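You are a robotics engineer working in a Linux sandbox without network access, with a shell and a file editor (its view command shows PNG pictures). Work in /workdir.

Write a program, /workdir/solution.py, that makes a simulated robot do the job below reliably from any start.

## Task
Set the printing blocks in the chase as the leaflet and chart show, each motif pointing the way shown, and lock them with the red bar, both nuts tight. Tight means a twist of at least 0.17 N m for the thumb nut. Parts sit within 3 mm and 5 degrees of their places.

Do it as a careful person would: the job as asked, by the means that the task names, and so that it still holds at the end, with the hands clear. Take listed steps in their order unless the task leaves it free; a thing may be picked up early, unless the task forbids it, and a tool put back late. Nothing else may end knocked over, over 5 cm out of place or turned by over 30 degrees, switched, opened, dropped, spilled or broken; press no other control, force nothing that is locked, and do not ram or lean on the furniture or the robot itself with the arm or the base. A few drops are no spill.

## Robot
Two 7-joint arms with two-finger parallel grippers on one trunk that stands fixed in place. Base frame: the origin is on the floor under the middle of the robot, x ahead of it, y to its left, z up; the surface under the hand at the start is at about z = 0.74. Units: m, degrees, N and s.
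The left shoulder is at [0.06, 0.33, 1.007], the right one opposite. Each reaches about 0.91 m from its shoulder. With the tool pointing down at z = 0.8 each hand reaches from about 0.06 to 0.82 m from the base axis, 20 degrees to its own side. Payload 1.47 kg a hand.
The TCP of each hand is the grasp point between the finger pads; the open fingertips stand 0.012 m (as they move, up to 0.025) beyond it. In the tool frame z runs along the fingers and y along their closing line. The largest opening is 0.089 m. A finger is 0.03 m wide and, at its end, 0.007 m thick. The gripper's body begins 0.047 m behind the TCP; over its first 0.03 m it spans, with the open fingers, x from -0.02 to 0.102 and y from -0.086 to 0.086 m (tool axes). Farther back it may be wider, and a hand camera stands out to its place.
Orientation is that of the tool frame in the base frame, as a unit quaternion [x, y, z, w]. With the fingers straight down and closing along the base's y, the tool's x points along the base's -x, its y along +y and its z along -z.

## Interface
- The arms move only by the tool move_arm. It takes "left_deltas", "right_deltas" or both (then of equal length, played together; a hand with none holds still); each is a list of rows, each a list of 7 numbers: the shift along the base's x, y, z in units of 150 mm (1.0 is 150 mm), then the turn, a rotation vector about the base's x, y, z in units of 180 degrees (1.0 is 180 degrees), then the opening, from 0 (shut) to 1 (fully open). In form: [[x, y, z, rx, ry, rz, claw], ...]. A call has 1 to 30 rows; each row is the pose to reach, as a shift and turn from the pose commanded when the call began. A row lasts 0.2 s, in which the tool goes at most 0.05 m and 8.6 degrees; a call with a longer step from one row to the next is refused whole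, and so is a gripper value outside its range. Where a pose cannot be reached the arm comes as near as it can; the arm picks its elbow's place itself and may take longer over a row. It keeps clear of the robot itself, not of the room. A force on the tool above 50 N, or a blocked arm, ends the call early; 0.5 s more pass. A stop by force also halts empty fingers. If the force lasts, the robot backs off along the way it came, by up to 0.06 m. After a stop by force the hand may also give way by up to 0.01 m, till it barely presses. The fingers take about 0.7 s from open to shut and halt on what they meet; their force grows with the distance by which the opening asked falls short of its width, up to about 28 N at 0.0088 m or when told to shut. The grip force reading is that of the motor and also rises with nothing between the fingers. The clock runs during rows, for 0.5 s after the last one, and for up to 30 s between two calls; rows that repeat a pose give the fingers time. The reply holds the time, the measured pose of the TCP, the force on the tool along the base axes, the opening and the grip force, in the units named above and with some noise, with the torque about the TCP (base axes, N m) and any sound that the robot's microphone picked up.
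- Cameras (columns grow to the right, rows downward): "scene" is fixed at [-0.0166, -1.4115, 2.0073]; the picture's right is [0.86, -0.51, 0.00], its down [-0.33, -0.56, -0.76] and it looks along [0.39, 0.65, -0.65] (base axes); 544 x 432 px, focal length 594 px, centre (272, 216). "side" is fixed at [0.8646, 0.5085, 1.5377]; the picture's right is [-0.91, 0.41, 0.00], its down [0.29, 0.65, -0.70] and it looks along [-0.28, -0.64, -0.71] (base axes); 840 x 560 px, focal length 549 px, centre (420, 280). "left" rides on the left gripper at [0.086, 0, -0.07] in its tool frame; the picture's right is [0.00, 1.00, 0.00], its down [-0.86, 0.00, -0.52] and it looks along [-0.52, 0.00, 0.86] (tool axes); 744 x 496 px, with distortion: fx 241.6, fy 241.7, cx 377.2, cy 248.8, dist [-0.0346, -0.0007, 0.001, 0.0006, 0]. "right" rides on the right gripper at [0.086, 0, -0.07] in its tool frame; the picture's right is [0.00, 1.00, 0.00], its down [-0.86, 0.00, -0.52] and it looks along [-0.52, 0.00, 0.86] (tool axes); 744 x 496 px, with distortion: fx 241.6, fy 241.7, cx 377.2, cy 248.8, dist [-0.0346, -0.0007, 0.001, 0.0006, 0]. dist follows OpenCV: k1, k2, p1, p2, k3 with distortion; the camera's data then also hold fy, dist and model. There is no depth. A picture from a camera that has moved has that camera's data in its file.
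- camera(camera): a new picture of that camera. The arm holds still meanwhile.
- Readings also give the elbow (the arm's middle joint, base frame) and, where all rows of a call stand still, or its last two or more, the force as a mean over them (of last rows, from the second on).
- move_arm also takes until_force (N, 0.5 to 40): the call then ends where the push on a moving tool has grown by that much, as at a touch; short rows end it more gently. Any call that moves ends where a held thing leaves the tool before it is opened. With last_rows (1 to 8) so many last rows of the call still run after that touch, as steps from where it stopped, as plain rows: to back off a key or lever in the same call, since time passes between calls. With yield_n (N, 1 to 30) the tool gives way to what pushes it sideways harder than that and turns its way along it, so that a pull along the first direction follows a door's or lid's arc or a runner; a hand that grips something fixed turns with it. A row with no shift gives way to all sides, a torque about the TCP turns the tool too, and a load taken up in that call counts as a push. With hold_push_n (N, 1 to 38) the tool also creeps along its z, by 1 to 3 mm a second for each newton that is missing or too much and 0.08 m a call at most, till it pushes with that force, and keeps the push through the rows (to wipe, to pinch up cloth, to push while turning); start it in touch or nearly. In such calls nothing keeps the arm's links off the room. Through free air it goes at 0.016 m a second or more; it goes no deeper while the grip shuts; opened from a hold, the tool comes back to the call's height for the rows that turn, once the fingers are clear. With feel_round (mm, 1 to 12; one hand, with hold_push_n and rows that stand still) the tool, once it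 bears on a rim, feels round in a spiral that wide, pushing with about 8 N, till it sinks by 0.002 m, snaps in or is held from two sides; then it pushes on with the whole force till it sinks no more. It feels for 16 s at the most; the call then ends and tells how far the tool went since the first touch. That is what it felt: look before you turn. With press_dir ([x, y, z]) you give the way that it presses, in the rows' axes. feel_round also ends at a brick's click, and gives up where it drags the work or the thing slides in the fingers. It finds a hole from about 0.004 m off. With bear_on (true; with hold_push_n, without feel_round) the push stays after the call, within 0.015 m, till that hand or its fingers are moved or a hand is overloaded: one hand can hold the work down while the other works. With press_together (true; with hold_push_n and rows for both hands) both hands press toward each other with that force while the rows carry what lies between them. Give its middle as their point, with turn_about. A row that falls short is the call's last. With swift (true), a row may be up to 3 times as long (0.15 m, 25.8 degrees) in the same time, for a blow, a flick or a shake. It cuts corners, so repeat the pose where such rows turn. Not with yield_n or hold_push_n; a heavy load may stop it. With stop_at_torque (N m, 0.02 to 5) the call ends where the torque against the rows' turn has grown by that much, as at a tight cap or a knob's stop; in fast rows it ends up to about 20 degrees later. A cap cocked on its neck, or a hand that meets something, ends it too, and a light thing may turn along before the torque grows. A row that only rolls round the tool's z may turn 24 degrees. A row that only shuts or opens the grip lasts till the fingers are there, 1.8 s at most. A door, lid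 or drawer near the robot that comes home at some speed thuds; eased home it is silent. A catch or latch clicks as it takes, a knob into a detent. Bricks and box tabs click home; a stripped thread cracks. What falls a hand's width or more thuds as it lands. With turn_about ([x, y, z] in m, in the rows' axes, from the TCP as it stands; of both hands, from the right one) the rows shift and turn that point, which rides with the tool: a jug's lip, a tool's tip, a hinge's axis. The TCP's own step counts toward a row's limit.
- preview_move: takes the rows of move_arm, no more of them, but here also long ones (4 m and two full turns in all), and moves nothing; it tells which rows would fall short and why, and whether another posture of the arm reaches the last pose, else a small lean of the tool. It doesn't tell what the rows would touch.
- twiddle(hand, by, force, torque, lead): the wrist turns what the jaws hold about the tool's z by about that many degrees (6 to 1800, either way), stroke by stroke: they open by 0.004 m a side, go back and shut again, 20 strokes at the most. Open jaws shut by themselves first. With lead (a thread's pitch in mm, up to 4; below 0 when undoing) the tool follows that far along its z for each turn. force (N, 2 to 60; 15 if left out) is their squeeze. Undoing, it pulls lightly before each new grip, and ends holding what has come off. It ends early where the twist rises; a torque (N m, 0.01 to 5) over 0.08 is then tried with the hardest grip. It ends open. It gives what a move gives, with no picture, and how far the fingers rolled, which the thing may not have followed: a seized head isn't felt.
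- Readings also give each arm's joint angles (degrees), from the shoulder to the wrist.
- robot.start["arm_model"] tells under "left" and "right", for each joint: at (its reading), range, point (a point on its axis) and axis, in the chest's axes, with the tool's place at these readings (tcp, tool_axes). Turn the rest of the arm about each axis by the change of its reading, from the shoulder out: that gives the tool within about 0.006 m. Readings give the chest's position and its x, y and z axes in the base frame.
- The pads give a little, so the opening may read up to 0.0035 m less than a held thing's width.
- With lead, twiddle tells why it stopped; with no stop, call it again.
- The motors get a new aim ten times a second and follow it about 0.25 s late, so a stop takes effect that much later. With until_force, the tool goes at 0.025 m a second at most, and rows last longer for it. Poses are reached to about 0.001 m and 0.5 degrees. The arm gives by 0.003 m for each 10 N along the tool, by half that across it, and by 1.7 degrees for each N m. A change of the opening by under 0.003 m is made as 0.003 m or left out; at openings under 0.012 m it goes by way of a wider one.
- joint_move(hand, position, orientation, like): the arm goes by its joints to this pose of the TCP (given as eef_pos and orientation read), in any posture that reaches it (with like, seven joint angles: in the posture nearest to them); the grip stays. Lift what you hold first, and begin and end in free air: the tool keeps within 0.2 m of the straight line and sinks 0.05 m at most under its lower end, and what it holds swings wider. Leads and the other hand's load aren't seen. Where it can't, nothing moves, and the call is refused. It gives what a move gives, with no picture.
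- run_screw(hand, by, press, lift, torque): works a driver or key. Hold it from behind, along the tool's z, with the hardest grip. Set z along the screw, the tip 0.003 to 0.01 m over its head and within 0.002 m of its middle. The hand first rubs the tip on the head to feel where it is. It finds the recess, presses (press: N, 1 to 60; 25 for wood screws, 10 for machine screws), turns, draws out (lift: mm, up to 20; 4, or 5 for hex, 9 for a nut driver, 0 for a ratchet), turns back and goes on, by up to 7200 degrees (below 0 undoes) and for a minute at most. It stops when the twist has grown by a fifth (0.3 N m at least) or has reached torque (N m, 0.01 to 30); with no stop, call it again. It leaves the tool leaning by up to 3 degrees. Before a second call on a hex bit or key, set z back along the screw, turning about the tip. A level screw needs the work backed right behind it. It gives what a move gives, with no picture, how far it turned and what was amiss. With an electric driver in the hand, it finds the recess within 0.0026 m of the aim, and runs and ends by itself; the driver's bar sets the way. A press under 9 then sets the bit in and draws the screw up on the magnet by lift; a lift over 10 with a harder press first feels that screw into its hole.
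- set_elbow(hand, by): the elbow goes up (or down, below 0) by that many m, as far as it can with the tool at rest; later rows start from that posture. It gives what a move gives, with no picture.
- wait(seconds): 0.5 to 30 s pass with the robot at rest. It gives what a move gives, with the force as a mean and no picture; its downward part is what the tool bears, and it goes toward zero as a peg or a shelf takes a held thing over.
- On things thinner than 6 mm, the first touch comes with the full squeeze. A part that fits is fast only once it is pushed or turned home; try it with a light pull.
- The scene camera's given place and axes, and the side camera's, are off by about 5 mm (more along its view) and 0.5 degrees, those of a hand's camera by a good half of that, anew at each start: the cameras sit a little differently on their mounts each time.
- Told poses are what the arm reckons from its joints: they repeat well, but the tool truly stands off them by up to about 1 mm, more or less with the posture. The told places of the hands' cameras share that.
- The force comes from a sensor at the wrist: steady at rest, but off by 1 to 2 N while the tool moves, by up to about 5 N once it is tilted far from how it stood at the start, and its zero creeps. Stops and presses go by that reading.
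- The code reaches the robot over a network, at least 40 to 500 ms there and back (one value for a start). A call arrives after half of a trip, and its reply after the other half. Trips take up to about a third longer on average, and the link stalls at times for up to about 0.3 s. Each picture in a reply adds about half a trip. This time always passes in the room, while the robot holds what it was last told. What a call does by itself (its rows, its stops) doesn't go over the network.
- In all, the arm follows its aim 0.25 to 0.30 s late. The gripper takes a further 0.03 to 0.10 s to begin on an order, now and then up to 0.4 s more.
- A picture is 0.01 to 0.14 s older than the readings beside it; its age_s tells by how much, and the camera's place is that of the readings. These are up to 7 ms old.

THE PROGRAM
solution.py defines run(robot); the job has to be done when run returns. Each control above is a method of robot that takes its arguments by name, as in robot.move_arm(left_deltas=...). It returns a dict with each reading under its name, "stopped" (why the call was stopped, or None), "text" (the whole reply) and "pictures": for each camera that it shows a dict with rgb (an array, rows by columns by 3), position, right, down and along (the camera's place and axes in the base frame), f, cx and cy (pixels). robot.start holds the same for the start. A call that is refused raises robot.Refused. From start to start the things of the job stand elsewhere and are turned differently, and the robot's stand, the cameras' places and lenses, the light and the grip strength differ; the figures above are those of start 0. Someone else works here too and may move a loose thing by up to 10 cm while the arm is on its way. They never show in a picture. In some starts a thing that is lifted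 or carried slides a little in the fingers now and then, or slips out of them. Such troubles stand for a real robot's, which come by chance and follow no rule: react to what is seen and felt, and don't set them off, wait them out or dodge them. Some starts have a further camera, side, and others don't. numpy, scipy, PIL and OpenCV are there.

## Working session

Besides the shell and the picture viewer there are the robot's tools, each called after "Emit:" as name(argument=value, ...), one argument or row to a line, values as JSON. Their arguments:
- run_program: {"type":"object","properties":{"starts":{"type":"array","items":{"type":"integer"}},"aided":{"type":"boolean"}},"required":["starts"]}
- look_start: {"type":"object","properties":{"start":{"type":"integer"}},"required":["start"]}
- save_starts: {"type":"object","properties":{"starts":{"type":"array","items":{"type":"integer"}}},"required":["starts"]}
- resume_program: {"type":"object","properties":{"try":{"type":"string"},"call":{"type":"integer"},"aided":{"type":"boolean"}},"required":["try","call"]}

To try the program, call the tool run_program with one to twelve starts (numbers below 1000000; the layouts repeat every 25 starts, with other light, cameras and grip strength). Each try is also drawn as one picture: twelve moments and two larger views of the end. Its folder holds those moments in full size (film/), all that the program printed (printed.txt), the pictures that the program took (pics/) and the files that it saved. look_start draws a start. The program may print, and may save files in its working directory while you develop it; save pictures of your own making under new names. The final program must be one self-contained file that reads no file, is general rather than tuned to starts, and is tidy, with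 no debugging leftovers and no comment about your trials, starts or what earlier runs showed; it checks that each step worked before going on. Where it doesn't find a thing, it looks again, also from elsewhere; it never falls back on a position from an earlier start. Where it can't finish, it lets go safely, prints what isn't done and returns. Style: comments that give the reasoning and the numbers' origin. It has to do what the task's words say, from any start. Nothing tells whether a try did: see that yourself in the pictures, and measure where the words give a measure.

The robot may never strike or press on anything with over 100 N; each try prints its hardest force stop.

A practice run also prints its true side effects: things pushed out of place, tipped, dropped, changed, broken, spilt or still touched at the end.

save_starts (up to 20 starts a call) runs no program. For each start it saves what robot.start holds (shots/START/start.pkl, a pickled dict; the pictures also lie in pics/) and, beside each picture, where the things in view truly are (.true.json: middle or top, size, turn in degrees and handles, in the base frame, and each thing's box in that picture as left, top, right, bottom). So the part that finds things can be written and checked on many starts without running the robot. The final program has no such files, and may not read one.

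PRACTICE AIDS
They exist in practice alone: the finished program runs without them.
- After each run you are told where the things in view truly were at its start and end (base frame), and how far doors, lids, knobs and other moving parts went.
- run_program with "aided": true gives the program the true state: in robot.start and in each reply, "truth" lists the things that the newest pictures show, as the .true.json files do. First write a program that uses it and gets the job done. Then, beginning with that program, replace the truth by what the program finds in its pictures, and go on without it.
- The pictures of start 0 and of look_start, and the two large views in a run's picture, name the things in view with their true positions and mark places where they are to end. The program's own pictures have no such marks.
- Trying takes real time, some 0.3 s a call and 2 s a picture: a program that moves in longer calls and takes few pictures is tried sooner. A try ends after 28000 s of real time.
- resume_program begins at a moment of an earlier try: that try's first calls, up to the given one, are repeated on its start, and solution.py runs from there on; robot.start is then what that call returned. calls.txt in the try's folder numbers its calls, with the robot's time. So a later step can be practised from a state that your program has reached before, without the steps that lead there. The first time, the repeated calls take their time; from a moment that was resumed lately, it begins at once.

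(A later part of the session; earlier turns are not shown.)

```bash
cd /workdir && cat src/1_shapes.py src/2_vision.py
```

```text
"""Set a half-drop repeat of printing blocks in the chase and lock it with the bar and two nuts.

The hand cameras find the parts by their patterns and measure them by fitting edge models.
The job follows the leaflet: spacers, columns 1 to 4, bar, nuts. Each part is looked at just
before it is gripped, looked at again in the fingers over its place, put in by touch and
checked in a further picture. A part that can't go straight to its place (too far away, or
turned so that the wrist can't follow) is first set down at a better spot. After any mishap the
table is looked over again, and a part that has fallen is fetched back and stood upright.

Units are metres, degrees and newtons. A pose is a 4 x 4 matrix in the base frame.
"""
import contextlib
import copy
import functools
import itertools
from collections import Counter, namedtuple

import cv2
import numpy as np
from scipy import ndimage, optimize
from scipy.spatial import Delaunay
from scipy.spatial.transform import Rotation

MM = 0.001

# ---------------------------------------------------------------------------------------------
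# The kit. Sizes are measured in close-up pictures and by touch. Each part's frame has its
# origin under it; x is the way that a motif points, or the way to the chase's numbered head.
# ---------------------------------------------------------------------------------------------
TABLE = 0.74              # as the task gives it
PLATE = 8 * MM            # the chase's floor above the table
PITCH = 62 * MM           # from lane to lane; a lane is 0.8 mm wider than a block
RAILS = ((-128, -113.4), (-72.6, -51.4), (-10.6, 10.6), (51.4, 72.6), (113.4, 128))    # y, in mm
STUD_X, STUD_Y = -178 * MM, 85 * MM     # from the middle of the head wall's inner face
NUT_TRAVEL = 5.6 * MM     # a nut slips over the stud's plain tip and stops this far over the bar
BAR_THICK = 10 * MM
MOTIFS = ("flower", "leaf", "tulip")
LANE_PARTS = (*MOTIFS, "spacer")
KIT = {"flower": 4, "leaf": 4, "tulip": 4, "spacer": 2, "bar": 1, "nut": 2}

# A part that has fallen over counts as a kind of its own: what it can be, its size (mm) and how
# far its +x face has to be turned up for it to fall on the next face. That is 15 degrees or more
# past its balance, which lies at atan(size x / size z). A nut goes from its back to its rim, and
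# from there to its foot.
Toppled = namedtuple("Toppled", "kinds size tip")
SIDE, BACK, RIM, UPTURNED = "block on its side", "block on its back", "nut on its rim", "nut on its back"
TOPPLED = {SIDE: Toppled(MOTIFS, (23, 40, 40), 55),
           BACK: Toppled(MOTIFS, (40, 40, 23), 75),
           "spacer on its edge": Toppled(("spacer",), (15, 40, 20), 55),
           "spacer on its end": Toppled(("spacer",), (15, 20, 40), 45),
           RIM: Toppled(("nut",), (12, 25, 25), 55),
           UPTURNED: Toppled(("nut",), (25, 25, 12), 80)}
NUTS = ("nut", RIM, UPTURNED)

# The chart, from the head down: (motif, the way it points in degrees). Columns 2 and 4 begin
# with a half spacer and have their motifs upside down.
ODD_COLUMN = (("flower", 0), ("leaf", 0), ("tulip", 0))
EVEN_COLUMN = (("tulip", 180), ("flower", 0), ("leaf", 180))


def pose(x=0.0, y=0.0, z=0.0, yaw=0.0):
    T = np.eye(4)
    c, s = np.cos(np.radians(yaw)), np.sin(np.radians(yaw))
    T[:2, :2] = [[c, -s], [s, c]]
    T[:3, 3] = x, y, z
    return T


def small_move(d):
    """The pose of a shift d[:3] and a rotation vector d[3:] (radians)."""
    T = np.eye(4)
    T[:3, :3] = Rotation.from_rotvec(d[3:]).as_matrix()
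    T[:3, 3] = d[:3]
    return T


def shifted(T, by):
    T = T.copy()
    T[:3, 3] += by
    return T


def raised(T, dz):
    return shifted(T, (0, 0, dz))


def inv(T):
    return np.linalg.inv(T)


def transform(T, points):
    return np.asarray(points) @ T[:3, :3].T + T[:3, 3]


def yaw_of(T):
    return np.degrees(np.arctan2(T[1, 0], T[0, 0]))


def tilt_of(T):
    return np.degrees(np.arccos(np.clip(T[2, 2], -1, 1)))


def wrap(angle, period=360.0):
    return (angle + period / 2) % period - period / 2


def apart(A, B):
    """Distance between two poses as seen from above."""
    return np.hypot(*(A[:2, 3] - B[:2, 3]))


def turn_between(A, B):
    return np.degrees(Rotation.from_matrix(A[:3, :3].T @ B[:3, :3]).magnitude())


class Shape:
    """A part as solid boxes (for hiding and clearance) and as points on its visible edges.

    Each edge point has a direction and the normal of a face that has to look at the camera;
    with a second normal, that face has to look away, so that the edge is an outline.
    """

    def __init__(self, top, symmetry, spacing):
        self.top = top * MM             # height of the face that carries the pattern
        self.symmetry = symmetry        # the turn after which the part looks the same
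        self.spacing = spacing          # of the edge points, in mm like all sizes that are given
        self.boxes = np.zeros((0, 2, 3))
        self.edges = np.zeros((0, 4, 3))

    def box(self, x0, x1, y0, y1, z0, z1):
        self.boxes = np.vstack([self.boxes, np.array([[[x0, y0, z0], [x1, y1, z1]]]) * MM])

    def line(self, a, b, facing=(0, 0, 1), away=(0, 0, 0)):
        a, b = np.array(a, float), np.array(b, float)
        length = np.linalg.norm(b - a)
        steps = np.linspace(0, 1, max(int(length / self.spacing), 1) + 2)[1:-1]
        points = [((a + t * (b - a)) * MM, (b - a) / length, facing, away) for t in steps]
        self.edges = np.vstack([self.edges, points])

    def rim(self, x0, x1, y0, y1, z, slope=0, outline=False, skip=None):
        """A level rectangle; the face beside each edge slopes outward by `slope` degrees."""
        s, c = np.sin(np.radians(slope)), np.cos(np.radians(slope))
        sides = {"-x": ((x0, y0), (x0, y1), (-1, 0)), "+x": ((x1, y0), (x1, y1), (1, 0)),
                 "-y": ((x0, y0), (x1, y0), (0, -1)), "+y": ((x0, y1), (x1, y1), (0, 1))}
        for name, (a, b, (nx, ny)) in sides.items():
            if name != skip:
                self.line((*a, z), (*b, z), (nx * s, ny * s, c), (nx * outline, ny * outline, 0))

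    def corners(self, half_x, half_y, height):
        """The upright edges of a box, where they are outlines."""
        for x, y in itertools.product((-1, 1), repeat=2):
            for faces in itertools.permutations(((x, 0, 0), (0, y, 0))):
                self.line((x * half_x, y * half_y, 0), (x * half_x, y * half_y, height), *faces)

    def ring(self, x, y, z, radius, count, wall=False):
        """A level circle, seen from above or, on a wall, only from its own side."""
        for a in np.arange(count) * 2 * np.pi / count:
            out = np.array([np.cos(a), np.sin(a), 0])
            middle, along = (x, y, z) + radius * out, np.array([-out[1], out[0], 0]) * 0.1
            self.line(middle - along, middle + along, out if wall else (0, 0, 1))


def plain_box(size, symmetry):
    """A box with slightly rounded edges."""
    x, y, height = np.divide(size, (2, 2, 1))
    shape = Shape(top=height, symmetry=symmetry, spacing=2)
    shape.box(-x, x, -y, y, 0, height)
    shape.rim(0.35 - x, x - 0.35, 0.35 - y, y - 0.35, height - 0.2)
    shape.rim(0.2 - x, x - 0.2, 0.2 - y, y - 0.2, 0.4, slope=90)
    shape.corners(x, y, height)
    return shape


def make_shapes():
    """The models by kind, in millimetres. Edges are rounded, so they show a little inside."""
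    block = Shape(top=22.3, symmetry=360, spacing=2)
    block.box(-20, 20, -20, 20, 0, 23)
    block.rim(-19.6, 19.6, -19.6, 19.6, 21, outline=True)       # the white plate under the motif
    block.rim(-19.6, 19.6, -19.6, 19.6, 19.7, slope=82)
    for z in (10.5, 15.5):                                      # a stripe, if seen well
        block.rim(-20, 20, -20, 20, z, slope=110)
    block.rim(-20, 20, -20, 20, 0, slope=90)
    block.corners(20, 20, 18)
    flower = Shape(top=22.3, symmetry=90, spacing=2)
    flower.boxes, flower.edges = block.boxes, block.edges

    toppled = {kind: plain_box(size, 180 if size[0] < size[1] else 90)
               for kind, (_, size, _) in TOPPLED.items()}
    side = toppled[SIDE]                # its printed face looks along +x
    side.symmetry = 360
    side.edges[:, 0, 0] = np.minimum(side.edges[:, 0, 0], 10.2 * MM)        # the white plate
    for x in (0.6, 5.8):                                                    # the stripe
        side.line((x, -20, 40), (x, 20, 40))

    nut = Shape(top=12, symmetry=1, spacing=2)
    nut.box(-12, 12, -12, 12, 0, 12)
    nut.ring(0, 0, 12, 11.9, 40)
    nut.ring(0, 0, 12, 3.3, 12)
    nut.ring(0, 0, 3, 12, 40, wall=True)

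    upturned = Shape(top=8.6, symmetry=1, spacing=2)    # a nut with its collar on top
    upturned.ring(0, 0, 8.6, 11.9, 40)
    upturned.ring(0, 0, 0.5, 12.3, 40, wall=True)
    upturned.ring(0, 0, 11.7, 7, 20)
    upturned.ring(0, 0, 12, 3.9, 12)

    wheel = Shape(top=18, symmetry=180, spacing=2)      # a nut on its rim, but for the collar
    for z in (-4.3, 4.3):
        wheel.ring(0, 0, z, 12.3, 40, wall=True)
    wheel.edges = wheel.edges[..., ::-1]                # its axis goes from z to x
    wheel.edges[:, 0, 2] += 12.5 * MM
    for y in (-12.3, 12.3):
        wheel.line((-4.3, y, 12.5), (4.3, y, 12.5))
    for kind, shape in ((UPTURNED, upturned), (RIM, wheel)):
        shape.boxes, toppled[kind] = toppled[kind].boxes, shape

    bar = Shape(top=10, symmetry=360, spacing=3)        # its origin lies between the two holes
    bar.box(-16, 36, -115, 115, 0, 10)
    bar.box(-6, 6, -30, 30, 10, 22)                     # the handle
    bar.rim(-16.1, 36.1, -115.1, 115.1, 9.8, skip="+x")
    bar.rim(-16.1, 36.1, -115.1, 115.1, 0, slope=90, skip="+x")
    for y0, y1 in ((-115, -50.6), (-11.4, 73.4)):
        bar.line((36.1, y0, 9.8), (36.1, y1, 9.8))
    for y in (93, -31):                                 # the teeth for lanes 1 and 3
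        bar.box(36, 56, y - 19.6, y + 19.6, 0, 10)
        bar.rim(36.1, 56.1, y - 19.6, y + 19.6, 9.8, skip="-x")
    for y in (-85, 85):
        bar.ring(0, y, 9.8, 3.2, 12)

    chase = Shape(top=15, symmetry=360, spacing=5)
    chase.box(-198, 14, -128, 128, 0, 6.5)              # floor
    chase.box(0, 14, -128, 128, 0, 14.6)                # head wall
    chase.rim(-197.7, -141, -127.8, 127.8, 6.5, outline=True, skip="+x")
    chase.rim(0, 13.8, -127.8, 127.8, 14.6, outline=True)
    for y0, y1 in RAILS:                                # with 2 mm chamfers
        chase.box(-140, 0, y0, y1, 0, 14)
        chase.rim(-138, -2, y0 + 2, y1 - 2, 15.7)
        chase.rim(-140, 0, y0, y1, 13.7, slope=45, skip="+x")
    for y in (-1, 1):
        chase.box(-181, -175, 85 * y - 3, 85 * y + 3, 0, 28)        # stud
        chase.box(-87, -63, 137 * y - 10, 137 * y + 10, 0, 9)       # screwed-down lug

    fingers = Shape(top=0, symmetry=360, spacing=1)     # wide open, in the tool's frame
    for y in (-1, 1):
        fingers.line((14.7, 46.4 * y, 12), (14.7, 50.5 * y, 12), (1, 0, 0))             # tip
        fingers.line((14.7, 52.1 * y, 2.5), (14.7, 52.1 * y, 10.5), (1, 0, 0))          # back
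        fingers.line((-12, 44.4 * y, 11.6), (11, 44.4 * y, 11.6), (0, -y, 0))           # pad
        fingers.line((-14.3, 44.4 * y, -14), (-14.3, 44.4 * y, 8.5), (0, -y, 0))
    return {"flower": flower, "leaf": block, "tulip": block, "spacer": plain_box((20, 40, 15), 180),
            "nut": nut, "bar": bar, "chase": chase, "fingers": fingers, **toppled}


SHAPES = make_shapes()


class Thing:
    """A part as last seen; `score` is how well the picture matched."""

    def __init__(self, kind, T, score=1.0):
        self.kind, self.T, self.score = kind, T, score

    @property
    def shape(self):
        return SHAPES[self.kind]

    @property
    def astray(self):
        """Whether it has fallen over or lies on anything but the bare table."""
        return self.kind in TOPPLED or self.T[2, 3] > TABLE + 4 * MM or tilt_of(self.T) > 5

    def corners(self, give=0.0):
        """The corners and middles of the part's main box, made smaller by `give` all round."""
        low, high = self.shape.boxes[0]
        steps = np.array(list(itertools.product((-1, 0, 1), repeat=3)))
        return transform(self.T, (low + high) / 2 + np.maximum((high - low) / 2 - give, 0) * steps)

    def distance(self, points):
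        """How far the nearest of the points is from the part (0 if inside)."""
        local = transform(inv(self.T), points)[:, None]
        boxes = self.shape.boxes
        outside = np.maximum(np.maximum(boxes[:, 0] - local, local - boxes[:, 1]), 0)
        return np.linalg.norm(outside, axis=2).min()

    def hides(self, points, eye):
        """Which of the points have this part between them and the eye (slab test)."""
        back = inv(self.T)
        start = transform(back, points)[:, None]
        ray = transform(back, eye) - start + 1e-9
        lo = (self.shape.boxes[:, 0] + 0.3 * MM - start) / ray
        hi = (self.shape.boxes[:, 1] - 0.3 * MM - start) / ray
        enter, leave = np.minimum(lo, hi).max(2), np.maximum(lo, hi).min(2)
        return ((enter < leave) & (enter > 0) & (enter < 1)).any(1)


def tip_reach(opening):
    """How far the fingertips stand beyond the TCP; felt on the table at several openings."""
    return np.interp(opening / MM, (0, 24, 40, 54, 72, 89), (24.5, 25, 24.2, 22.5, 18.5, 12)) * MM


# ---------------------------------------------------------------------------------------------
# Seeing
# ---------------------------------------------------------------------------------------------
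class View:
    """One picture of a hand camera. `mount` corrects the camera's told pose."""

    def __init__(self, picture, tool, opening, mount, table_colour=None):
        self.rgb = picture["rgb"].astype(np.float32)
        self.told = np.eye(4)
        self.told[:3] = np.transpose([picture[k] for k in ("right", "down", "along", "position")])
        self.focal = np.array([picture["f"], picture.get("fy", picture["f"])])
        self.centre = np.array([picture["cx"], picture["cy"]])
        self.dist = picture.get("dist", np.zeros(5))
        self.tool, self.opening = tool, opening
        self.set_mount(mount)
        if table_colour is None:        # most of what a hand sees from above is table
            table_colour = np.median(self.rgb[self.clear > 0], axis=0)
        self.table_colour = table_colour

    def set_mount(self, mount):
        self.camera = self.told @ mount
        self.clear = self.mask_gripper()

    @property
    def eye(self):
        return self.camera[:3, 3]

    def project(self, points):
        """The pixels of points in the base frame, by OpenCV's lens model."""
        local = (points - self.eye) @ self.camera[:3, :3]
        x, y = np.moveaxis(local[..., :2] / np.maximum(local[..., 2:], MM), -1, 0)
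        k1, k2, p1, p2, k3 = self.dist
        r2 = np.minimum(x * x + y * y, 5.0)         # the picture's corners lie at 4.7
        gain = 1 + r2 * (k1 + r2 * (k2 + r2 * k3))
        bent = (x * gain + 2 * p1 * x * y + p2 * (r2 + 2 * x * x),
< truncated lines 335-394 >
... self.shows(uv)
        for other in (thing, *others):
            visible[visible] = ~other.hides(points[visible], self.eye)
        if not visible.any():
            return np.zeros((0, 3)), np.zeros((0, 2)), np.zeros((0, 2)), 0
        uv = uv[visible]
        tangent = self.project(points[visible] + 0.1 * MM * along[visible]) - uv
        tangent /= np.linalg.norm(tangent, axis=1, keepdims=True) + 1e-12
        normal = tangent[:, ::-1] * (1, -1)

        # Colour profiles across the edge, in quarter pixels and three pixels wide against grain.
        offsets = np.arange(-span - 2, span + 2.01, 0.25)
        across = uv[:, None] + normal[:, None] * offsets[:, None]
        profile = sum(self.sample(across + k * tangent[:, None]) for k in (-1, 0, 1)) / 3
        slope = ndimage.gaussian_filter1d(profile / self.table_colour, 2, axis=1, order=1)
        slope = 4 * np.linalg.norm(slope, axis=2)
        before, here, after = slope[:, :-2], slope[:, 1:-1], slope[:, 2:]
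        offsets = offsets[1:-1]
        # An edge changes by over 6 % of the table's colour per pixel, which grain doesn't.
        # The nearest strong one is taken, and placed by a parabola through its peak.
        peaks = (here > before) & (here >= after) & (abs(offsets) <= span) & (here > 0.06)
        merit = peaks * np.sqrt(here) * np.exp(-0.5 * (offsets / (0.6 * span)) ** 2)
        row = np.flatnonzero(merit.max(1) > 0)
        best = merit.argmax(1)[row]
        a, b, c = before[row, best], here[row, best], after[row, best]
        shift = offsets[best] + 0.125 * (a - c) / (a - 2 * b + c)
        found = uv[row] + normal[row] * shift[:, None]
        return edges[visible, 0][row], found, normal[row], len(uv)


def adjust(views, thing, others, sigma, spans, apply):
    """Find the unknowns x that lay the thing's model on the pictures' edges.

    apply(x) moves the thing or the cameras; sigma is how far each unknown may be off before
    looking. The search narrows through `spans` (pixels). Returns the share of edges that agree
    within a pixel; a model that shows fewer than 20 points can't score in full.
    """
    def misfit(x):
        apply(x * sigma)
        return np.concatenate([((view.project(transform(thing.T, p)) - uv) * normal).sum(1)
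                               for view, (p, uv, normal, _) in zip(views, marks)])

    x = np.zeros(len(sigma))
    for span in spans:
        apply(x * sigma)
        marks = [view.find_edges(thing, others, span) for view in views]
        for _ in range(3):
            r = misfit(x)
            J = np.transpose([(misfit(x + 0.01 * e) - r) / 0.01 for e in np.eye(len(x))])
            weighted = J.T / (1 + (r / (0.3 * span)) ** 2)      # stray edges count little
            x -= np.linalg.solve(weighted @ J + np.eye(len(x)), weighted @ r + x)
    return (abs(misfit(x)) < 0.9).sum() / max(sum(mark[3] for mark in marks), 20)


def leeway(shift, turn):
    """Priors for a pose, from millimetres and degrees."""
    return np.concatenate([np.array(shift) * MM, np.radians(turn)])


ON_TABLE = leeway((5, 5, 0.5), (0, 0, 5))       # the arms are true to within about 1 mm
ASKEW = leeway((2, 2, 1), (3, 3, 3))
NARROW, WIDE = (4, 2.5, 1.5, 1.5), (6, 4, 2.5, 1.5, 1.5)    # spans; close up, a pixel is 0.5 mm


def fit(views, thing, others=(), sigma=ON_TABLE, spans=NARROW):
    """The thing with its pose refined by its edges; its score is the share that agree."""
    fitted = Thing(thing.kind, thing.T)

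    def apply(x):
        fitted.T = thing.T @ small_move(x)

    fitted.score = adjust(views, fitted, others, sigma, spans, apply)
    return fitted


def fit_close(view, thing, *arguments):
    """The best of three fits in one picture, begun nearer to the camera and farther off.

    Seen aslant, a part has parallel edges some 2 mm apart, and a fit can lock on the wrong one.
    """
    sight = (thing.T[:3, 3] - view.eye) * (1, 1, 0)
    starts = (shifted(thing.T, k * MM * sight / np.linalg.norm(sight)) for k in (0, 2.3, -2.3))
    return max((fit([view], Thing(thing.kind, T), *arguments) for T in starts), key=lambda seen: seen.score)


def shows_collar(view, nut):
    """Whether a nut that lies flat is upside down.

    The collar's foot is a dark line: seen aslant, the brightness dips by 5 % or more on the way
    out from the hole. The other face is plain, and dips by under 1.5 %.
    """
    angle, radius = np.meshgrid(np.arange(24) * np.pi / 12, np.arange(4.5, 10.6, 0.25), indexing="ij")
    rays = np.stack([radius * np.cos(angle), radius * np.sin(angle), np.full_like(radius, 12)], -1) * MM
    light = np.log(view.sample(view.project(transform(nut.T, rays)))[..., :2].mean(-1) + 3)
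    light = ndimage.gaussian_filter(light, (0.7, 1.5), mode=("wrap", "nearest"))
    inner, outer = np.maximum.accumulate(light, 1), np.maximum.accumulate(light[:, ::-1], 1)[:, ::-1]
    return (np.minimum(inner, outer) - light).max(1).mean() > 0.03


def fit_held(view, guess):
    """Where a held part is now. It can slide only in the plane of the pads, and mostly sinks.

    The fit is begun from several such slides. A slide along the line of sight hardly shows in
    one picture, so each millimetre sideways has to earn 0.04 of score.
    """
    view = copy.copy(view)
    view.clear = np.ones_like(view.clear)       # the mask of the fingers would hide too much
    closing = abs((inv(guess.T) @ view.tool)[:3, 1])
    along = np.cross(view.tool[:3, 1], (0, 0, 1))
    sigma = leeway(2 - 1.5 * closing, 0.5 + 0.3 * closing)
    fits = [fit([view], Thing(guess.kind, shifted(guess.T, (aside * along - (0, 0, down)) * MM)), (), sigma)
            for aside in (0, -4, 4, -8, 8) for down in (0, 4, 8, 12, 16)]
    return max(fits, key=lambda held: held.score - 0.04 * abs((held.T - guess.T)[:3, 3] @ along) / MM)


def calibrate(views):
    """Find how the camera sits on its mount, which is told only to about 3 mm and 0.3 degrees.

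    The open fingers are the one thing that stays put in these views, so their mean shows the
    fingers on a smooth ground. Returns the mount and the share of edges that agree.
    """
    blend, mount = copy.copy(views[0]), np.eye(4)
    blend.rgb = np.mean([view.rgb for view in views], axis=0)
    blend.clear = np.ones_like(blend.clear)

    def apply(x):
        mount[:] = small_move(x)
        blend.camera = blend.told @ mount

    score = adjust([blend], Thing("fingers", blend.tool), (), leeway((3, 3, 3), (0.2, 0.2, 0.2)),
                   (20, 14, 10, 6, 3, 2, 1.5, 1.5), apply)
    return mount, score


def draw_pattern(kind, step):
    """What a part looks like square on, in the measure that `contrast` takes for it.

    The outlines (mm) are traced from close-up pictures. A motif is matched within its block's
    face; all else with a margin of table round it.
    """
    x, y, _ = SHAPES[kind].boxes[0, 1] / MM
    halves = {"chase": (215, 145), "bar": (66, 125), **dict.fromkeys(MOTIFS, (18.5, 18.5))}
    half_x, half_y = halves.get(kind, (x + 3, y + 3))
    fine = 4                # drawn this much larger, for smooth edges
    nx, ny = int(half_x * MM / step), int(half_y * MM / step)
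    canvas = np.zeros(((2 * ny + 1) * fine, (2 * nx + 1) * fine), np.float32)

    def fill(points, value=1.0):
        pixels = np.array(points) * MM / step * fine + (np.array(canvas.shape[::-1]) - 1) / 2
        cv2.fillPoly(canvas, [np.round(pixels * 16).astype(np.int32)], value, shift=4)

    def rectangle(x0, x1, y0, y1, value=1.0):
        fill([(x0, y0), (x1, y0), (x1, y1), (x0, y1)], value)

    def oval(a, b, half_width, value=1.0):
        a, b, t = np.array(a), np.array(b), np.linspace(0, 2 * np.pi, 24)[:, None]
        across = (b - a)[::-1] * (1, -1) / np.linalg.norm(b - a)
        fill((a + b) / 2 + (b - a) / 2 * np.cos(t) + across * half_width * np.sin(t), value)

    if kind == "flower":
        oval((-2.7, 0), (2.7, 0), 2.7)
        for a in np.arange(8) * np.pi / 4:
            out = np.array([np.cos(a), np.sin(a)])
            oval(5.5 * out, 17.8 * out, 3.4)
    elif kind == "leaf":
        rectangle(-18.5, 5, -1, 1)
        oval((3.5, 0), (18.5, 0), 3.8)
        for side in (-1, 1):
            oval((-3.5, 0), (7, 14.5 * side), 3.9)
            oval((-12.5, 0), (-1.3, 16.8 * side), 3.9)
    elif kind == "tulip":
        rectangle(-18, 0, -1, 1)
        for side in (-1, 1):
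            fill(np.array([(18, 0), (10.5, 5.8), (17, 12), (3, 10.7), (-3, 5), (-3, 0)]) * (1, side))
            oval((-16, side), (-7, 15.3 * side), 2.8)
    elif kind in ("nut", UPTURNED):
        oval((-12.3, 0), (12.3, 0), 12.3)
        oval((-3.3, 0), (3.3, 0), 3.3, 0.0)
    elif kind == SIDE:
        rectangle(-x, 0.6, -y, y)
        rectangle(5.8, 8.3, -y, y)
    elif kind in (BACK, RIM):
        rectangle(-x, x, -y, y)
    elif kind.startswith("spacer"):
        rectangle(-x - 1, x + 1, -y - 1, y + 1)
        rectangle(1.4 - x, x - 1.4, 1.4 - y, y - 1.4, 0.0)
    elif kind == "bar":
        for (x0, y0, _), (x1, y1, _) in SHAPES["bar"].boxes / MM:
            rectangle(x0, x1, y0, y1)
    else:
        rectangle(-198, 14, -128, 128, -1.0)
        for y0, y1 in RAILS:
            rectangle(-140, 0, y0, y1, 0.0)
    return cv2.resize(canvas, None, fx=1 / fine, fy=1 / fine, interpolation=cv2.INTER_AREA)


def contrast(kind, colours):
    """The measure in which a part stands out from what lies round it."""
    red, green, blue = np.moveaxis(colours, -1, 0)
    if kind in MOTIFS:                  # each ink is dark in some channel, the face in none
        return -np.minimum(np.minimum(red, green), blue)
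    if kind in NUTS:                    # brass
        return np.minimum(red, green) - blue
    if kind == "bar":                   # red, whether lit or in shadow
        return np.clip((red - green) / (red + 0.05), 0, 0.55)
    if kind == "chase":                 # the rails shine or don't, so only darkness counts
        return np.minimum((red + green + blue) / 3, 0.8)
    if kind in (SIDE, BACK):            # the hue of the wood, which no stripe has
        warm, yellow = np.log((red + 0.02) / (green + 0.02)), np.log((green + 0.02) / (blue + 0.02))
        return np.sqrt(green) * np.exp(-((warm - 0.23) / 0.17) ** 2 - ((yellow - 0.33) / 0.22) ** 2)
    # A spacer mirrors the room and has no colour of its own: only its sharp edges count.
    slope = np.sqrt(sum(cv2.Sobel(channel, cv2.CV_32F, *way, scale=1 / 8) ** 2
                        for channel in (red, green, blue) for way in ((1, 0), (0, 1))) / 3)
    return np.tanh(cv2.morphologyEx(slope, cv2.MORPH_TOPHAT, np.ones((5, 5))) / 0.06)


# A motif's strokes are 2 mm wide; the large parts do with coarser pixels.
PATTERN_STEP = {kind: {"chase": 4, "bar": 2.5}.get(kind, 1.5) * MM for kind in (*KIT, *TOPPLED, "chase")}
PATTERNS = {kind: draw_pattern(kind, step) for kind, step in PATTERN_STEP.items()}


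def matches(views, guess, radius, turn=180, least=0.4):
    """What looks like the guessed part within `radius` and `turn` of it, the best match first.

    The views are merged on the plane of the part's top, so whatever is higher or lower blurs.
    """
    kind, shape = guess.kind, guess.shape
    pattern, step = PATTERNS[kind], PATTERN_STEP[kind]
    margin = int(np.ceil(radius / step))
    size = np.array(pattern.shape[::-1]) + 2 * margin
    total, weights = 0, 1e-9
    for view in views:
        colours, weight = view.plan_view(guess.T @ pose(z=shape.top), [int(np.hypot(*size))] * 2, step)
        total, weights = total + weight * contrast(kind, colours), weights + weight
    picture = (total / weights).astype(np.float32)
    # A faint chequer matches nothing, and keeps mere shadows and grain from scoring high.
    chequer = np.float32(0.1) * (np.indices(size[::-1]).sum(0) % 2).astype(np.float32)
    turn = min(turn, shape.symmetry / 2)
    found = []
    for yaw in np.linspace(-turn, turn, 2 * int(turn / 5) + 1):
        R = pose(yaw=yaw)[:2, :2]
        warp = np.column_stack([R, (len(picture) - 1) / 2 - R @ (size - 1) / 2])
        turned = cv2.warpAffine(picture, warp, tuple(map(int, size)),
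                                flags=cv2.INTER_LINEAR | cv2.WARP_INVERSE_MAP)
        scores = cv2.matchTemplate(turned + chequer, pattern, cv2.TM_CCOEFF_NORMED)
        peaks = (scores > least) & (scores == cv2.dilate(scores, np.ones((15, 15))))
        for row, column in np.argwhere(peaks):
            shift = pose((column - margin) * step, (row - margin) * step)
            found.append(Thing(kind, guess.T @ pose(yaw=yaw) @ shift, scores[row, column]))
    return best_apart(found)


def likeness(views, thing):
    """How well the thing's pattern correlates with each view that shows it, at just its pose."""
    pattern, step, scores = PATTERNS[thing.kind], PATTERN_STEP[thing.kind], []
    for view in views:
        colours, weight = view.plan_view(thing.T @ pose(z=thing.shape.top), pattern.shape, step)
        shown = weight > 0
        if shown.mean() > 0.75:
            a, b = contrast(thing.kind, colours)[shown], pattern[shown]
            a, b = a - a.mean(), b - b.mean()
            noise = 0.003 * len(a)      # as much as the chequer in `matches` adds
            scores.append(a @ b / np.sqrt((a @ a + noise) * (b @ b)))
    return scores


def fit_askew(views, guess, others):
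    """The pose of a part that may lean, from two or more views: by its pattern, then its edges."""
    views = [view for view in views if likeness([view], guess)]
    top = pose(z=guess.shape.top)

    def moved(x):
        return Thing(guess.kind, guess.T @ top @ small_move(x * leeway((2, 2, 4), (10, 10, 4))) @ inv(top))

    def score(thing):
        return sum(likeness(views, thing)) / max(len(views), 2)

    best = optimize.minimize(lambda x: -score(moved(x)), np.zeros(6), method="Nelder-Mead",
                             options={"initial_simplex": np.eye(7, 6), "xatol": 0.1, "fatol": 0.003}).x
    fitted = fit(views, moved(best), others, ASKEW) if views else guess
    fitted.score *= score(fitted)
    return fitted


def best_apart(things):
    """The things by falling score, without those within half a block of a better one."""
    kept = []
    for thing in sorted(things, key=lambda thing: -thing.score):
        if all(apart(thing.T, better.T) > 20 * MM for better in kept):
            kept.append(thing)
    return kept


def find_boards(views, beyond):
    """Points (x, y) of the foot of the leaflet and of the chart, which stand past x = `beyond`.

    Nothing else on the table is white over a width of 80 mm.
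    """
    half, step = 0.7, 4 * MM
    size, feet = [round(2 * half / step) + 1] * 2, [(np.inf, 0.0)]
    for view in views:
        colours, weight = view.plan_view(pose(beyond + half, 0, TABLE), size, step)
        white = ndimage.binary_opening((colours.min(-1) > 1.25) & (weight > 0), np.ones((20, 1)))
        feet += [(beyond + white[row].argmax() * step, row * step - half)
                 for row in np.flatnonzero(white.any(1))]
    return np.array(feet)
```

```bash
cd /workdir && sed -n 35,100p src/2_vision.py; cat src/3_hand.py
```

```text
        r2 = np.minimum(x * x + y * y, 5.0)         # the picture's corners lie at 4.7
        gain = 1 + r2 * (k1 + r2 * (k2 + r2 * k3))
        bent = (x * gain + 2 * p1 * x * y + p2 * (r2 + 2 * x * x),
                y * gain + p1 * (r2 + 2 * y * y) + 2 * p2 * x * y)
        return np.stack(bent, -1) * self.focal + self.centre

    def mask_gripper(self):
        """1 where the picture shows the room, 0 on the hand's own fingers, links and body.

        The boxes (mm, in the tool's frame) are drawn round them as they appear in the picture.
        """
        def box(*ranges):
            return list(itertools.product(*ranges))

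        half, tip = self.opening / 2 / MM, tip_reach(self.opening) / MM
        hulls = [box((-30, 29), (-45, 45), (-80, -46))]
        for side in (-1, 1):
            hulls += [box((-16, 16), (side * (half - 0.5), side * (half + 9)), (tip - 25, tip + 1.5)),
                      box((-16, 16), (side * (half - 0.5), side * (half + 14)), (tip - 55, tip - 15)),
                      box((-18, 20), (side * (half + 2), side * (half + 21)), (tip - 55, tip - 34))
                      + box((-18, 20), (side * 20, side * (half / 2 + 50)), (-80, -57))]
        clear = np.zeros(self.rgb.shape[:2], np.uint8)
        clear[3:-3, 3:-3] = 1
        for hull in hulls:
            corners = self.project(transform(self.tool, np.array(hull) * MM))
            cv2.fillConvexPoly(clear, cv2.convexHull(corners.astype(np.int32)), 0)
        return clear

    def sample(self, uv):
        return cv2.remap(self.rgb, uv.astype(np.float32), None, cv2.INTER_LINEAR)

    def shows(self, uv):
        grid = uv.astype(np.float32).reshape(-1, uv.shape[-2], 2)
        return cv2.remap(self.clear, grid, None, cv2.INTER_NEAREST).reshape(uv.shape[:-1]) > 0

    def plan_view(self, T, size, step):
        """The x-y plane of T seen square on: size[0] rows along y, and size[1] columns along x.

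        Colours are divided by the table's, which takes out the camera's cast and brightness.
        Also returns a weight for each point: 0 out of view, and highest close to the camera.
        """
        y, x = ((np.arange(count) - (count - 1) / 2) * step for count in size)
        colours, weight = np.empty((*size, 3), np.float32), np.empty(size, np.float32)
        for first in range(0, len(y), 32):      # in strips, as the whole table has two million points
            rows = slice(first, first + 32)
            points = T[:3, 3] + x[:, None] * T[:3, 0] + y[rows, None, None] * T[:3, 1]
            uv = self.project(points)
            colours[rows] = self.sample(uv) / self.table_colour
            weight[rows] = self.shows(uv) / ((points - self.eye) ** 2).sum(-1) ** 2
        return colours, weight

    def find_edges(self, thing, others, span):
        """For each visible edge point of the model, the picture's edge within `span` pixels.

        Returns the model points, the edges' pixels and normals, and how many were looked for.
        """
        edges = thing.shape.edges
        points = transform(thing.T, edges[:, 0])
        along, facing, away = (edges[:, k] @ thing.T[:3, :3].T for k in (1, 2, 3))
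        sight = self.eye - points
        sight /= np.linalg.norm(sight, axis=1, keepdims=True)
        uv = self.project(points)
        visible = ((sight * facing).sum(1) > 0.15) & ((sight * away).sum(1) <= 0) & self.shows(uv)
        for other in (thing, *others):
            visible[visible] = ~other.hides(points[visible], self.eye)
        if not visible.any():


# ---------------------------------------------------------------------------------------------
# Moving
# ---------------------------------------------------------------------------------------------
FULL_OPENING = 0.0888
CRUISE = TABLE + 0.09       # a held part then hangs 20 mm over the filled chase
SWING = TABLE + 0.13        # 0.05 m lower, the fingertips are still 20 mm over everything
STROKE = 160                # degrees that a nut is turned with one grip
HOVER = 45 * MM             # from here the camera has the part in the middle of its picture


class Mishap(Exception):
    """A step didn't come out as planned; the job goes on after a new look."""


def tool_pose(position, heading, lean=0.0):
    """The tool pointing down, its camera toward `heading` and its fingers leaning that way."""
    T = pose(*position)
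    T[:3, :3] = Rotation.from_euler("ZYX", (heading, -lean, 180), degrees=True).as_matrix()
    return T


def at_least(T, height):
    return raised(T, max(height - T[2, 3], 0))


def path(start, end, step, yaw=None):
    """Poses from start to end that turn round z by `yaw`; a row may turn by 8.6 degrees."""
    yaw = wrap(yaw_of(end) - yaw_of(start)) if yaw is None else yaw
    rest = Rotation.from_matrix((pose(yaw=yaw) @ start)[:3, :3].T @ end[:3, :3]).as_rotvec()
    shift = end[:3, 3] - start[:3, 3]
    turn = np.hypot(yaw, np.degrees(np.linalg.norm(rest)))
    count = int(max(np.linalg.norm(shift) / step, turn / 8) + 0.99)
    poses = []
    for t in np.arange(1, count + 1) / count:
        T = pose(yaw=t * yaw) @ start @ small_move((0, 0, 0, *(t * rest)))
        T[:3, 3] = start[:3, 3] + t * shift
        poses.append(T)
    return poses


class Hand:
    """One arm: its readings, its camera and its moves, given as poses of the tool."""

    def __init__(self, robot, name):
        self.robot, self.name = robot, name
        self.side = 1 if name == "left" else -1
        model = robot.start["arm_model"][name]
        self.shoulder = np.add(robot.start["chest position"], model["point"][0])
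        self.mount, self.calibrated = np.eye(4), False
        self.table_colour = None
        self.parked = False
        self.read(robot.start)
        self.aim = self.T               # the commanded pose, from which rows are counted
        self.asked = self.opening

    def read(self, reply):
        self.T = pose(*reply[self.name + "_eef_pos"])
        self.T[:3, :3] = Rotation.from_quat(reply[self.name + "_orientation"]).as_matrix()
        self.opening = reply[self.name + "_opening"]
        self.joints = reply[self.name + "_joint angles"]

    def command(self, control, **arguments):
        """Use a control that moves the tool by itself."""
        reply = control(hand=self.name, **arguments)
        self.read(reply)
        self.aim = self.T
        return reply

    def bearing(self, T):
        """The direction from the shoulder to a pose, as seen from above."""
        return np.degrees(np.arctan2(T[1, 3] - self.shoulder[1], T[0, 3] - self.shoulder[0]))

    def wrist_roll(self, T):
        """The last joint's angle, counted like a yaw: 0 with the camera away from the shoulder."""
        return wrap(yaw_of(T) - self.bearing(T))

    def strain(self, T):
        """0 for an easy pose, about 1 at a limit of the arm and infinite beyond it.

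        By the arm model the wrist's centre lies 0.247 m behind the TCP and 0.076 m beside the
        tool's axis, and at most 0.649 m from the shoulder. The last joint turns 175 degrees
        each way, of which the elbow's swing can take 40. The wrist has to stay clear of the
        trunk, and leaning is easy only away from the shoulder.
        """
        wrist = T[:3, 3] - 0.247 * T[:3, 2] - self.shoulder
        along = wrist @ T[:3, 2]
        stretch = np.hypot(along, np.sqrt(wrist @ wrist - along ** 2) - 0.076)
        roll = abs(self.wrist_roll(T))
        outward, sideways = (pose(yaw=-self.bearing(T)) @ T)[:2, 2]
        lean = np.hypot(min(outward, 0), sideways)
        if not 0.17 < stretch < 0.637 or roll > 135 or wrist[0] < 0.12 or lean > 0.75:
            return np.inf
        return (roll / 135) ** 4 + (lean / 0.6) ** 4 + max(stretch - 0.61, 0.25 - stretch, 0) / 0.03

    def drawn_in(self, T, radius=0.6):
        """The pose, moved toward the shoulder till it is no farther off than `radius`."""
        out = (T[:3, 3] - self.shoulder) * (1, 1, 0)
        return shifted(T, out * min(radius / np.linalg.norm(out) - 1, 0))

    def play(self, poses, trust=0.3, slack=6 * MM, **options):
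        """Go through the poses. Returns why the arm stopped early or over `slack` off, or None.

        Joint friction leaves the tool about 0.5 mm off its aim at random. Going by the reading
        in the share `trust` takes out the error that a stop has put into the reckoned aim. What
        the fingers grip may pull the tool off its aim, so then the reading isn't trusted.
        """
        for first in range(0, len(poses), 20):          # 20 rows turn by under 180 degrees
            start, part = self.aim, poses[first:first + 20]
            rows = np.array([[*(T[:3, 3] - start[:3, 3]) / 0.15,
                              *Rotation.from_matrix(T[:3, :3] @ start[:3, :3].T).as_rotvec() / np.pi,
                              min(self.asked / FULL_OPENING, 1.0)] for T in part])
            reply = self.robot.move_arm(**{self.name + "_deltas": rows.tolist()}, **options)
            self.read(reply)
            end = part[-1]
            error = self.T[:3, 3] - end[:3, 3]
            if reply["stopped"] or np.linalg.norm(error) > slack or turn_between(end, self.T) > 3:
                self.aim = self.T
                return reply["stopped"] or "the arm fell short"
            turn = Rotation.from_matrix(end[:3, :3].T @ self.T[:3, :3]).as_rotvec()
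            self.aim = shifted(end @ small_move((0, 0, 0, *(trust * turn))), trust * error)
        return None

    def follow(self, poses, **options):
        """Go through poses in free air, where any stop is a mishap. The last is held for a row."""
        stopped = self.play(poses + poses[-1:] or [self.aim], **options)
        if stopped:
            raise Mishap(stopped)

    def move(self, by):
        self.follow(path(self.aim, shifted(self.aim, by), 0.02))

    def push(self, by):
        """Creep by this shift or to a touch.

        The arm is 0.25 s late and gives about 0.2 mm for each newton, so rows of 1.5 mm end
        some 10 N over the force asked for.
        """
        self.play(path(self.aim, shifted(self.aim, by), 1.5 * MM), until_force=8)

    def descend(self, target, up=(0, 0, 1), beyond=0.0):
        """Come down on the target, and on by `beyond`, unless the tool touches something first.

        The last 28 mm, where a 23 mm block can be met, go slowly; 7 N is well over what the
        sensor is off by in motion. Returns how far short of the target the tool is, of which up
        to 2 mm are its giving way after a touch.
        """
        up = np.array(up)
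        above, end = shifted(target, 28 * MM * up), shifted(target, -beyond * up)
        self.play(path(self.aim, above, 4 * MM) + path(above, end, 2.5 * MM), until_force=7)
        return (self.T - target)[:3, 3] @ up

    def lift(self, by=HOVER):
        """Rise into free air.

        A press leaves the commanded pose up to 7 mm deeper than the reading. That shows only
        once the tool is free, so here the reading is trusted in full.
        """
        self.follow(path(self.aim, raised(self.aim, by), 0.02), trust=1, slack=15 * MM)

    def route(self, target):
        """The poses that lead to the target at a safe height.

        Turns are made near the robot, away from the leaflet and the limit of reach, and the
        way round that the last joint allows.
        """
        up, over = at_least(self.aim, CRUISE), at_least(target, CRUISE)
        a, b = (up, over) if turn_between(up, over) < 15 else map(self.drawn_in, (up, over))
        yaw = wrap(yaw_of(b) - yaw_of(a))
        roll = self.side * self.joints[6] + yaw - (self.bearing(b) - self.bearing(self.aim))
        yaw -= 360 * round((roll - self.wrist_roll(b)) / 360)
        return (path(self.aim, up, 0.02) + path(up, a, 0.04) + path(a, b, 0.04, yaw)
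                + path(b, over, 0.04) + path(over, target, 0.02))

    def travel(self, target):
        self.parked = False
        self.follow(self.route(target))

    def swing(self, target):
        """Bring the empty hand to the target, with the elbow on top.

        In rows the elbow creeps round the arm till the first joint is at its end, so a long way
        goes by the joints. As that may stray and sink by 0.05 m, it is done high and drawn in.
        """
        if apart(self.aim, target) > 0.12 or turn_between(self.aim, target) > 45 or abs(self.joints[2]) > 30:
            start, end = (self.drawn_in(at_least(T, SWING), 0.65) for T in (self.aim, target))
            if not np.allclose(start, self.aim):
                self.play(self.route(start))
            like = [-self.side * self.bearing(end), 0, 0, 110, 0, 70, self.side * self.wrist_roll(end)]
            try:
                self.command(self.robot.joint_move, position=end[:3, 3].tolist(), like=list(map(float, like)),
                             orientation=Rotation.from_matrix(end[:3, :3]).as_quat().tolist())
            except self.robot.Refused:
                pass                    # rows will have to do
        self.travel(target)

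    def park(self):
        """Wait high up at the arm's own side, out of the other's way."""
        if not self.parked:
            self.swing(tool_pose((0.3, 0.55 * self.side, TABLE + 0.26), 40 * self.side))
            self.parked = True

    def rolled(self, angle):
        """The poses of a roll round the tool's z (clockwise from above), as fast as rows allow."""
        return [self.aim @ pose(yaw=a) for a in np.linspace(0, angle, int(abs(angle) / 23.5) + 2)[1:]]

    def stroke(self, start, torque):
        """Grip afresh at `start` and turn clockwise. Returns whether the twist reached `torque`."""
        opening = self.asked
        self.follow(self.rolled(yaw_of(inv(self.aim) @ start)) + [start])
        self.set_opening(0.0)
        stopped = self.play(self.rolled(STROKE), trust=0, stop_at_torque=torque)
        self.set_opening(opening)
        return "torque" in (stopped or "")

    def set_opening(self, opening):
        self.asked = opening
        self.play([self.aim], trust=0)

    def look(self):
        picture = self.robot.camera(camera=self.name)["pictures"][self.name]
        view = View(picture, self.T, self.opening, self.mount, self.table_colour)
        self.table_colour = view.table_colour
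        return view
```

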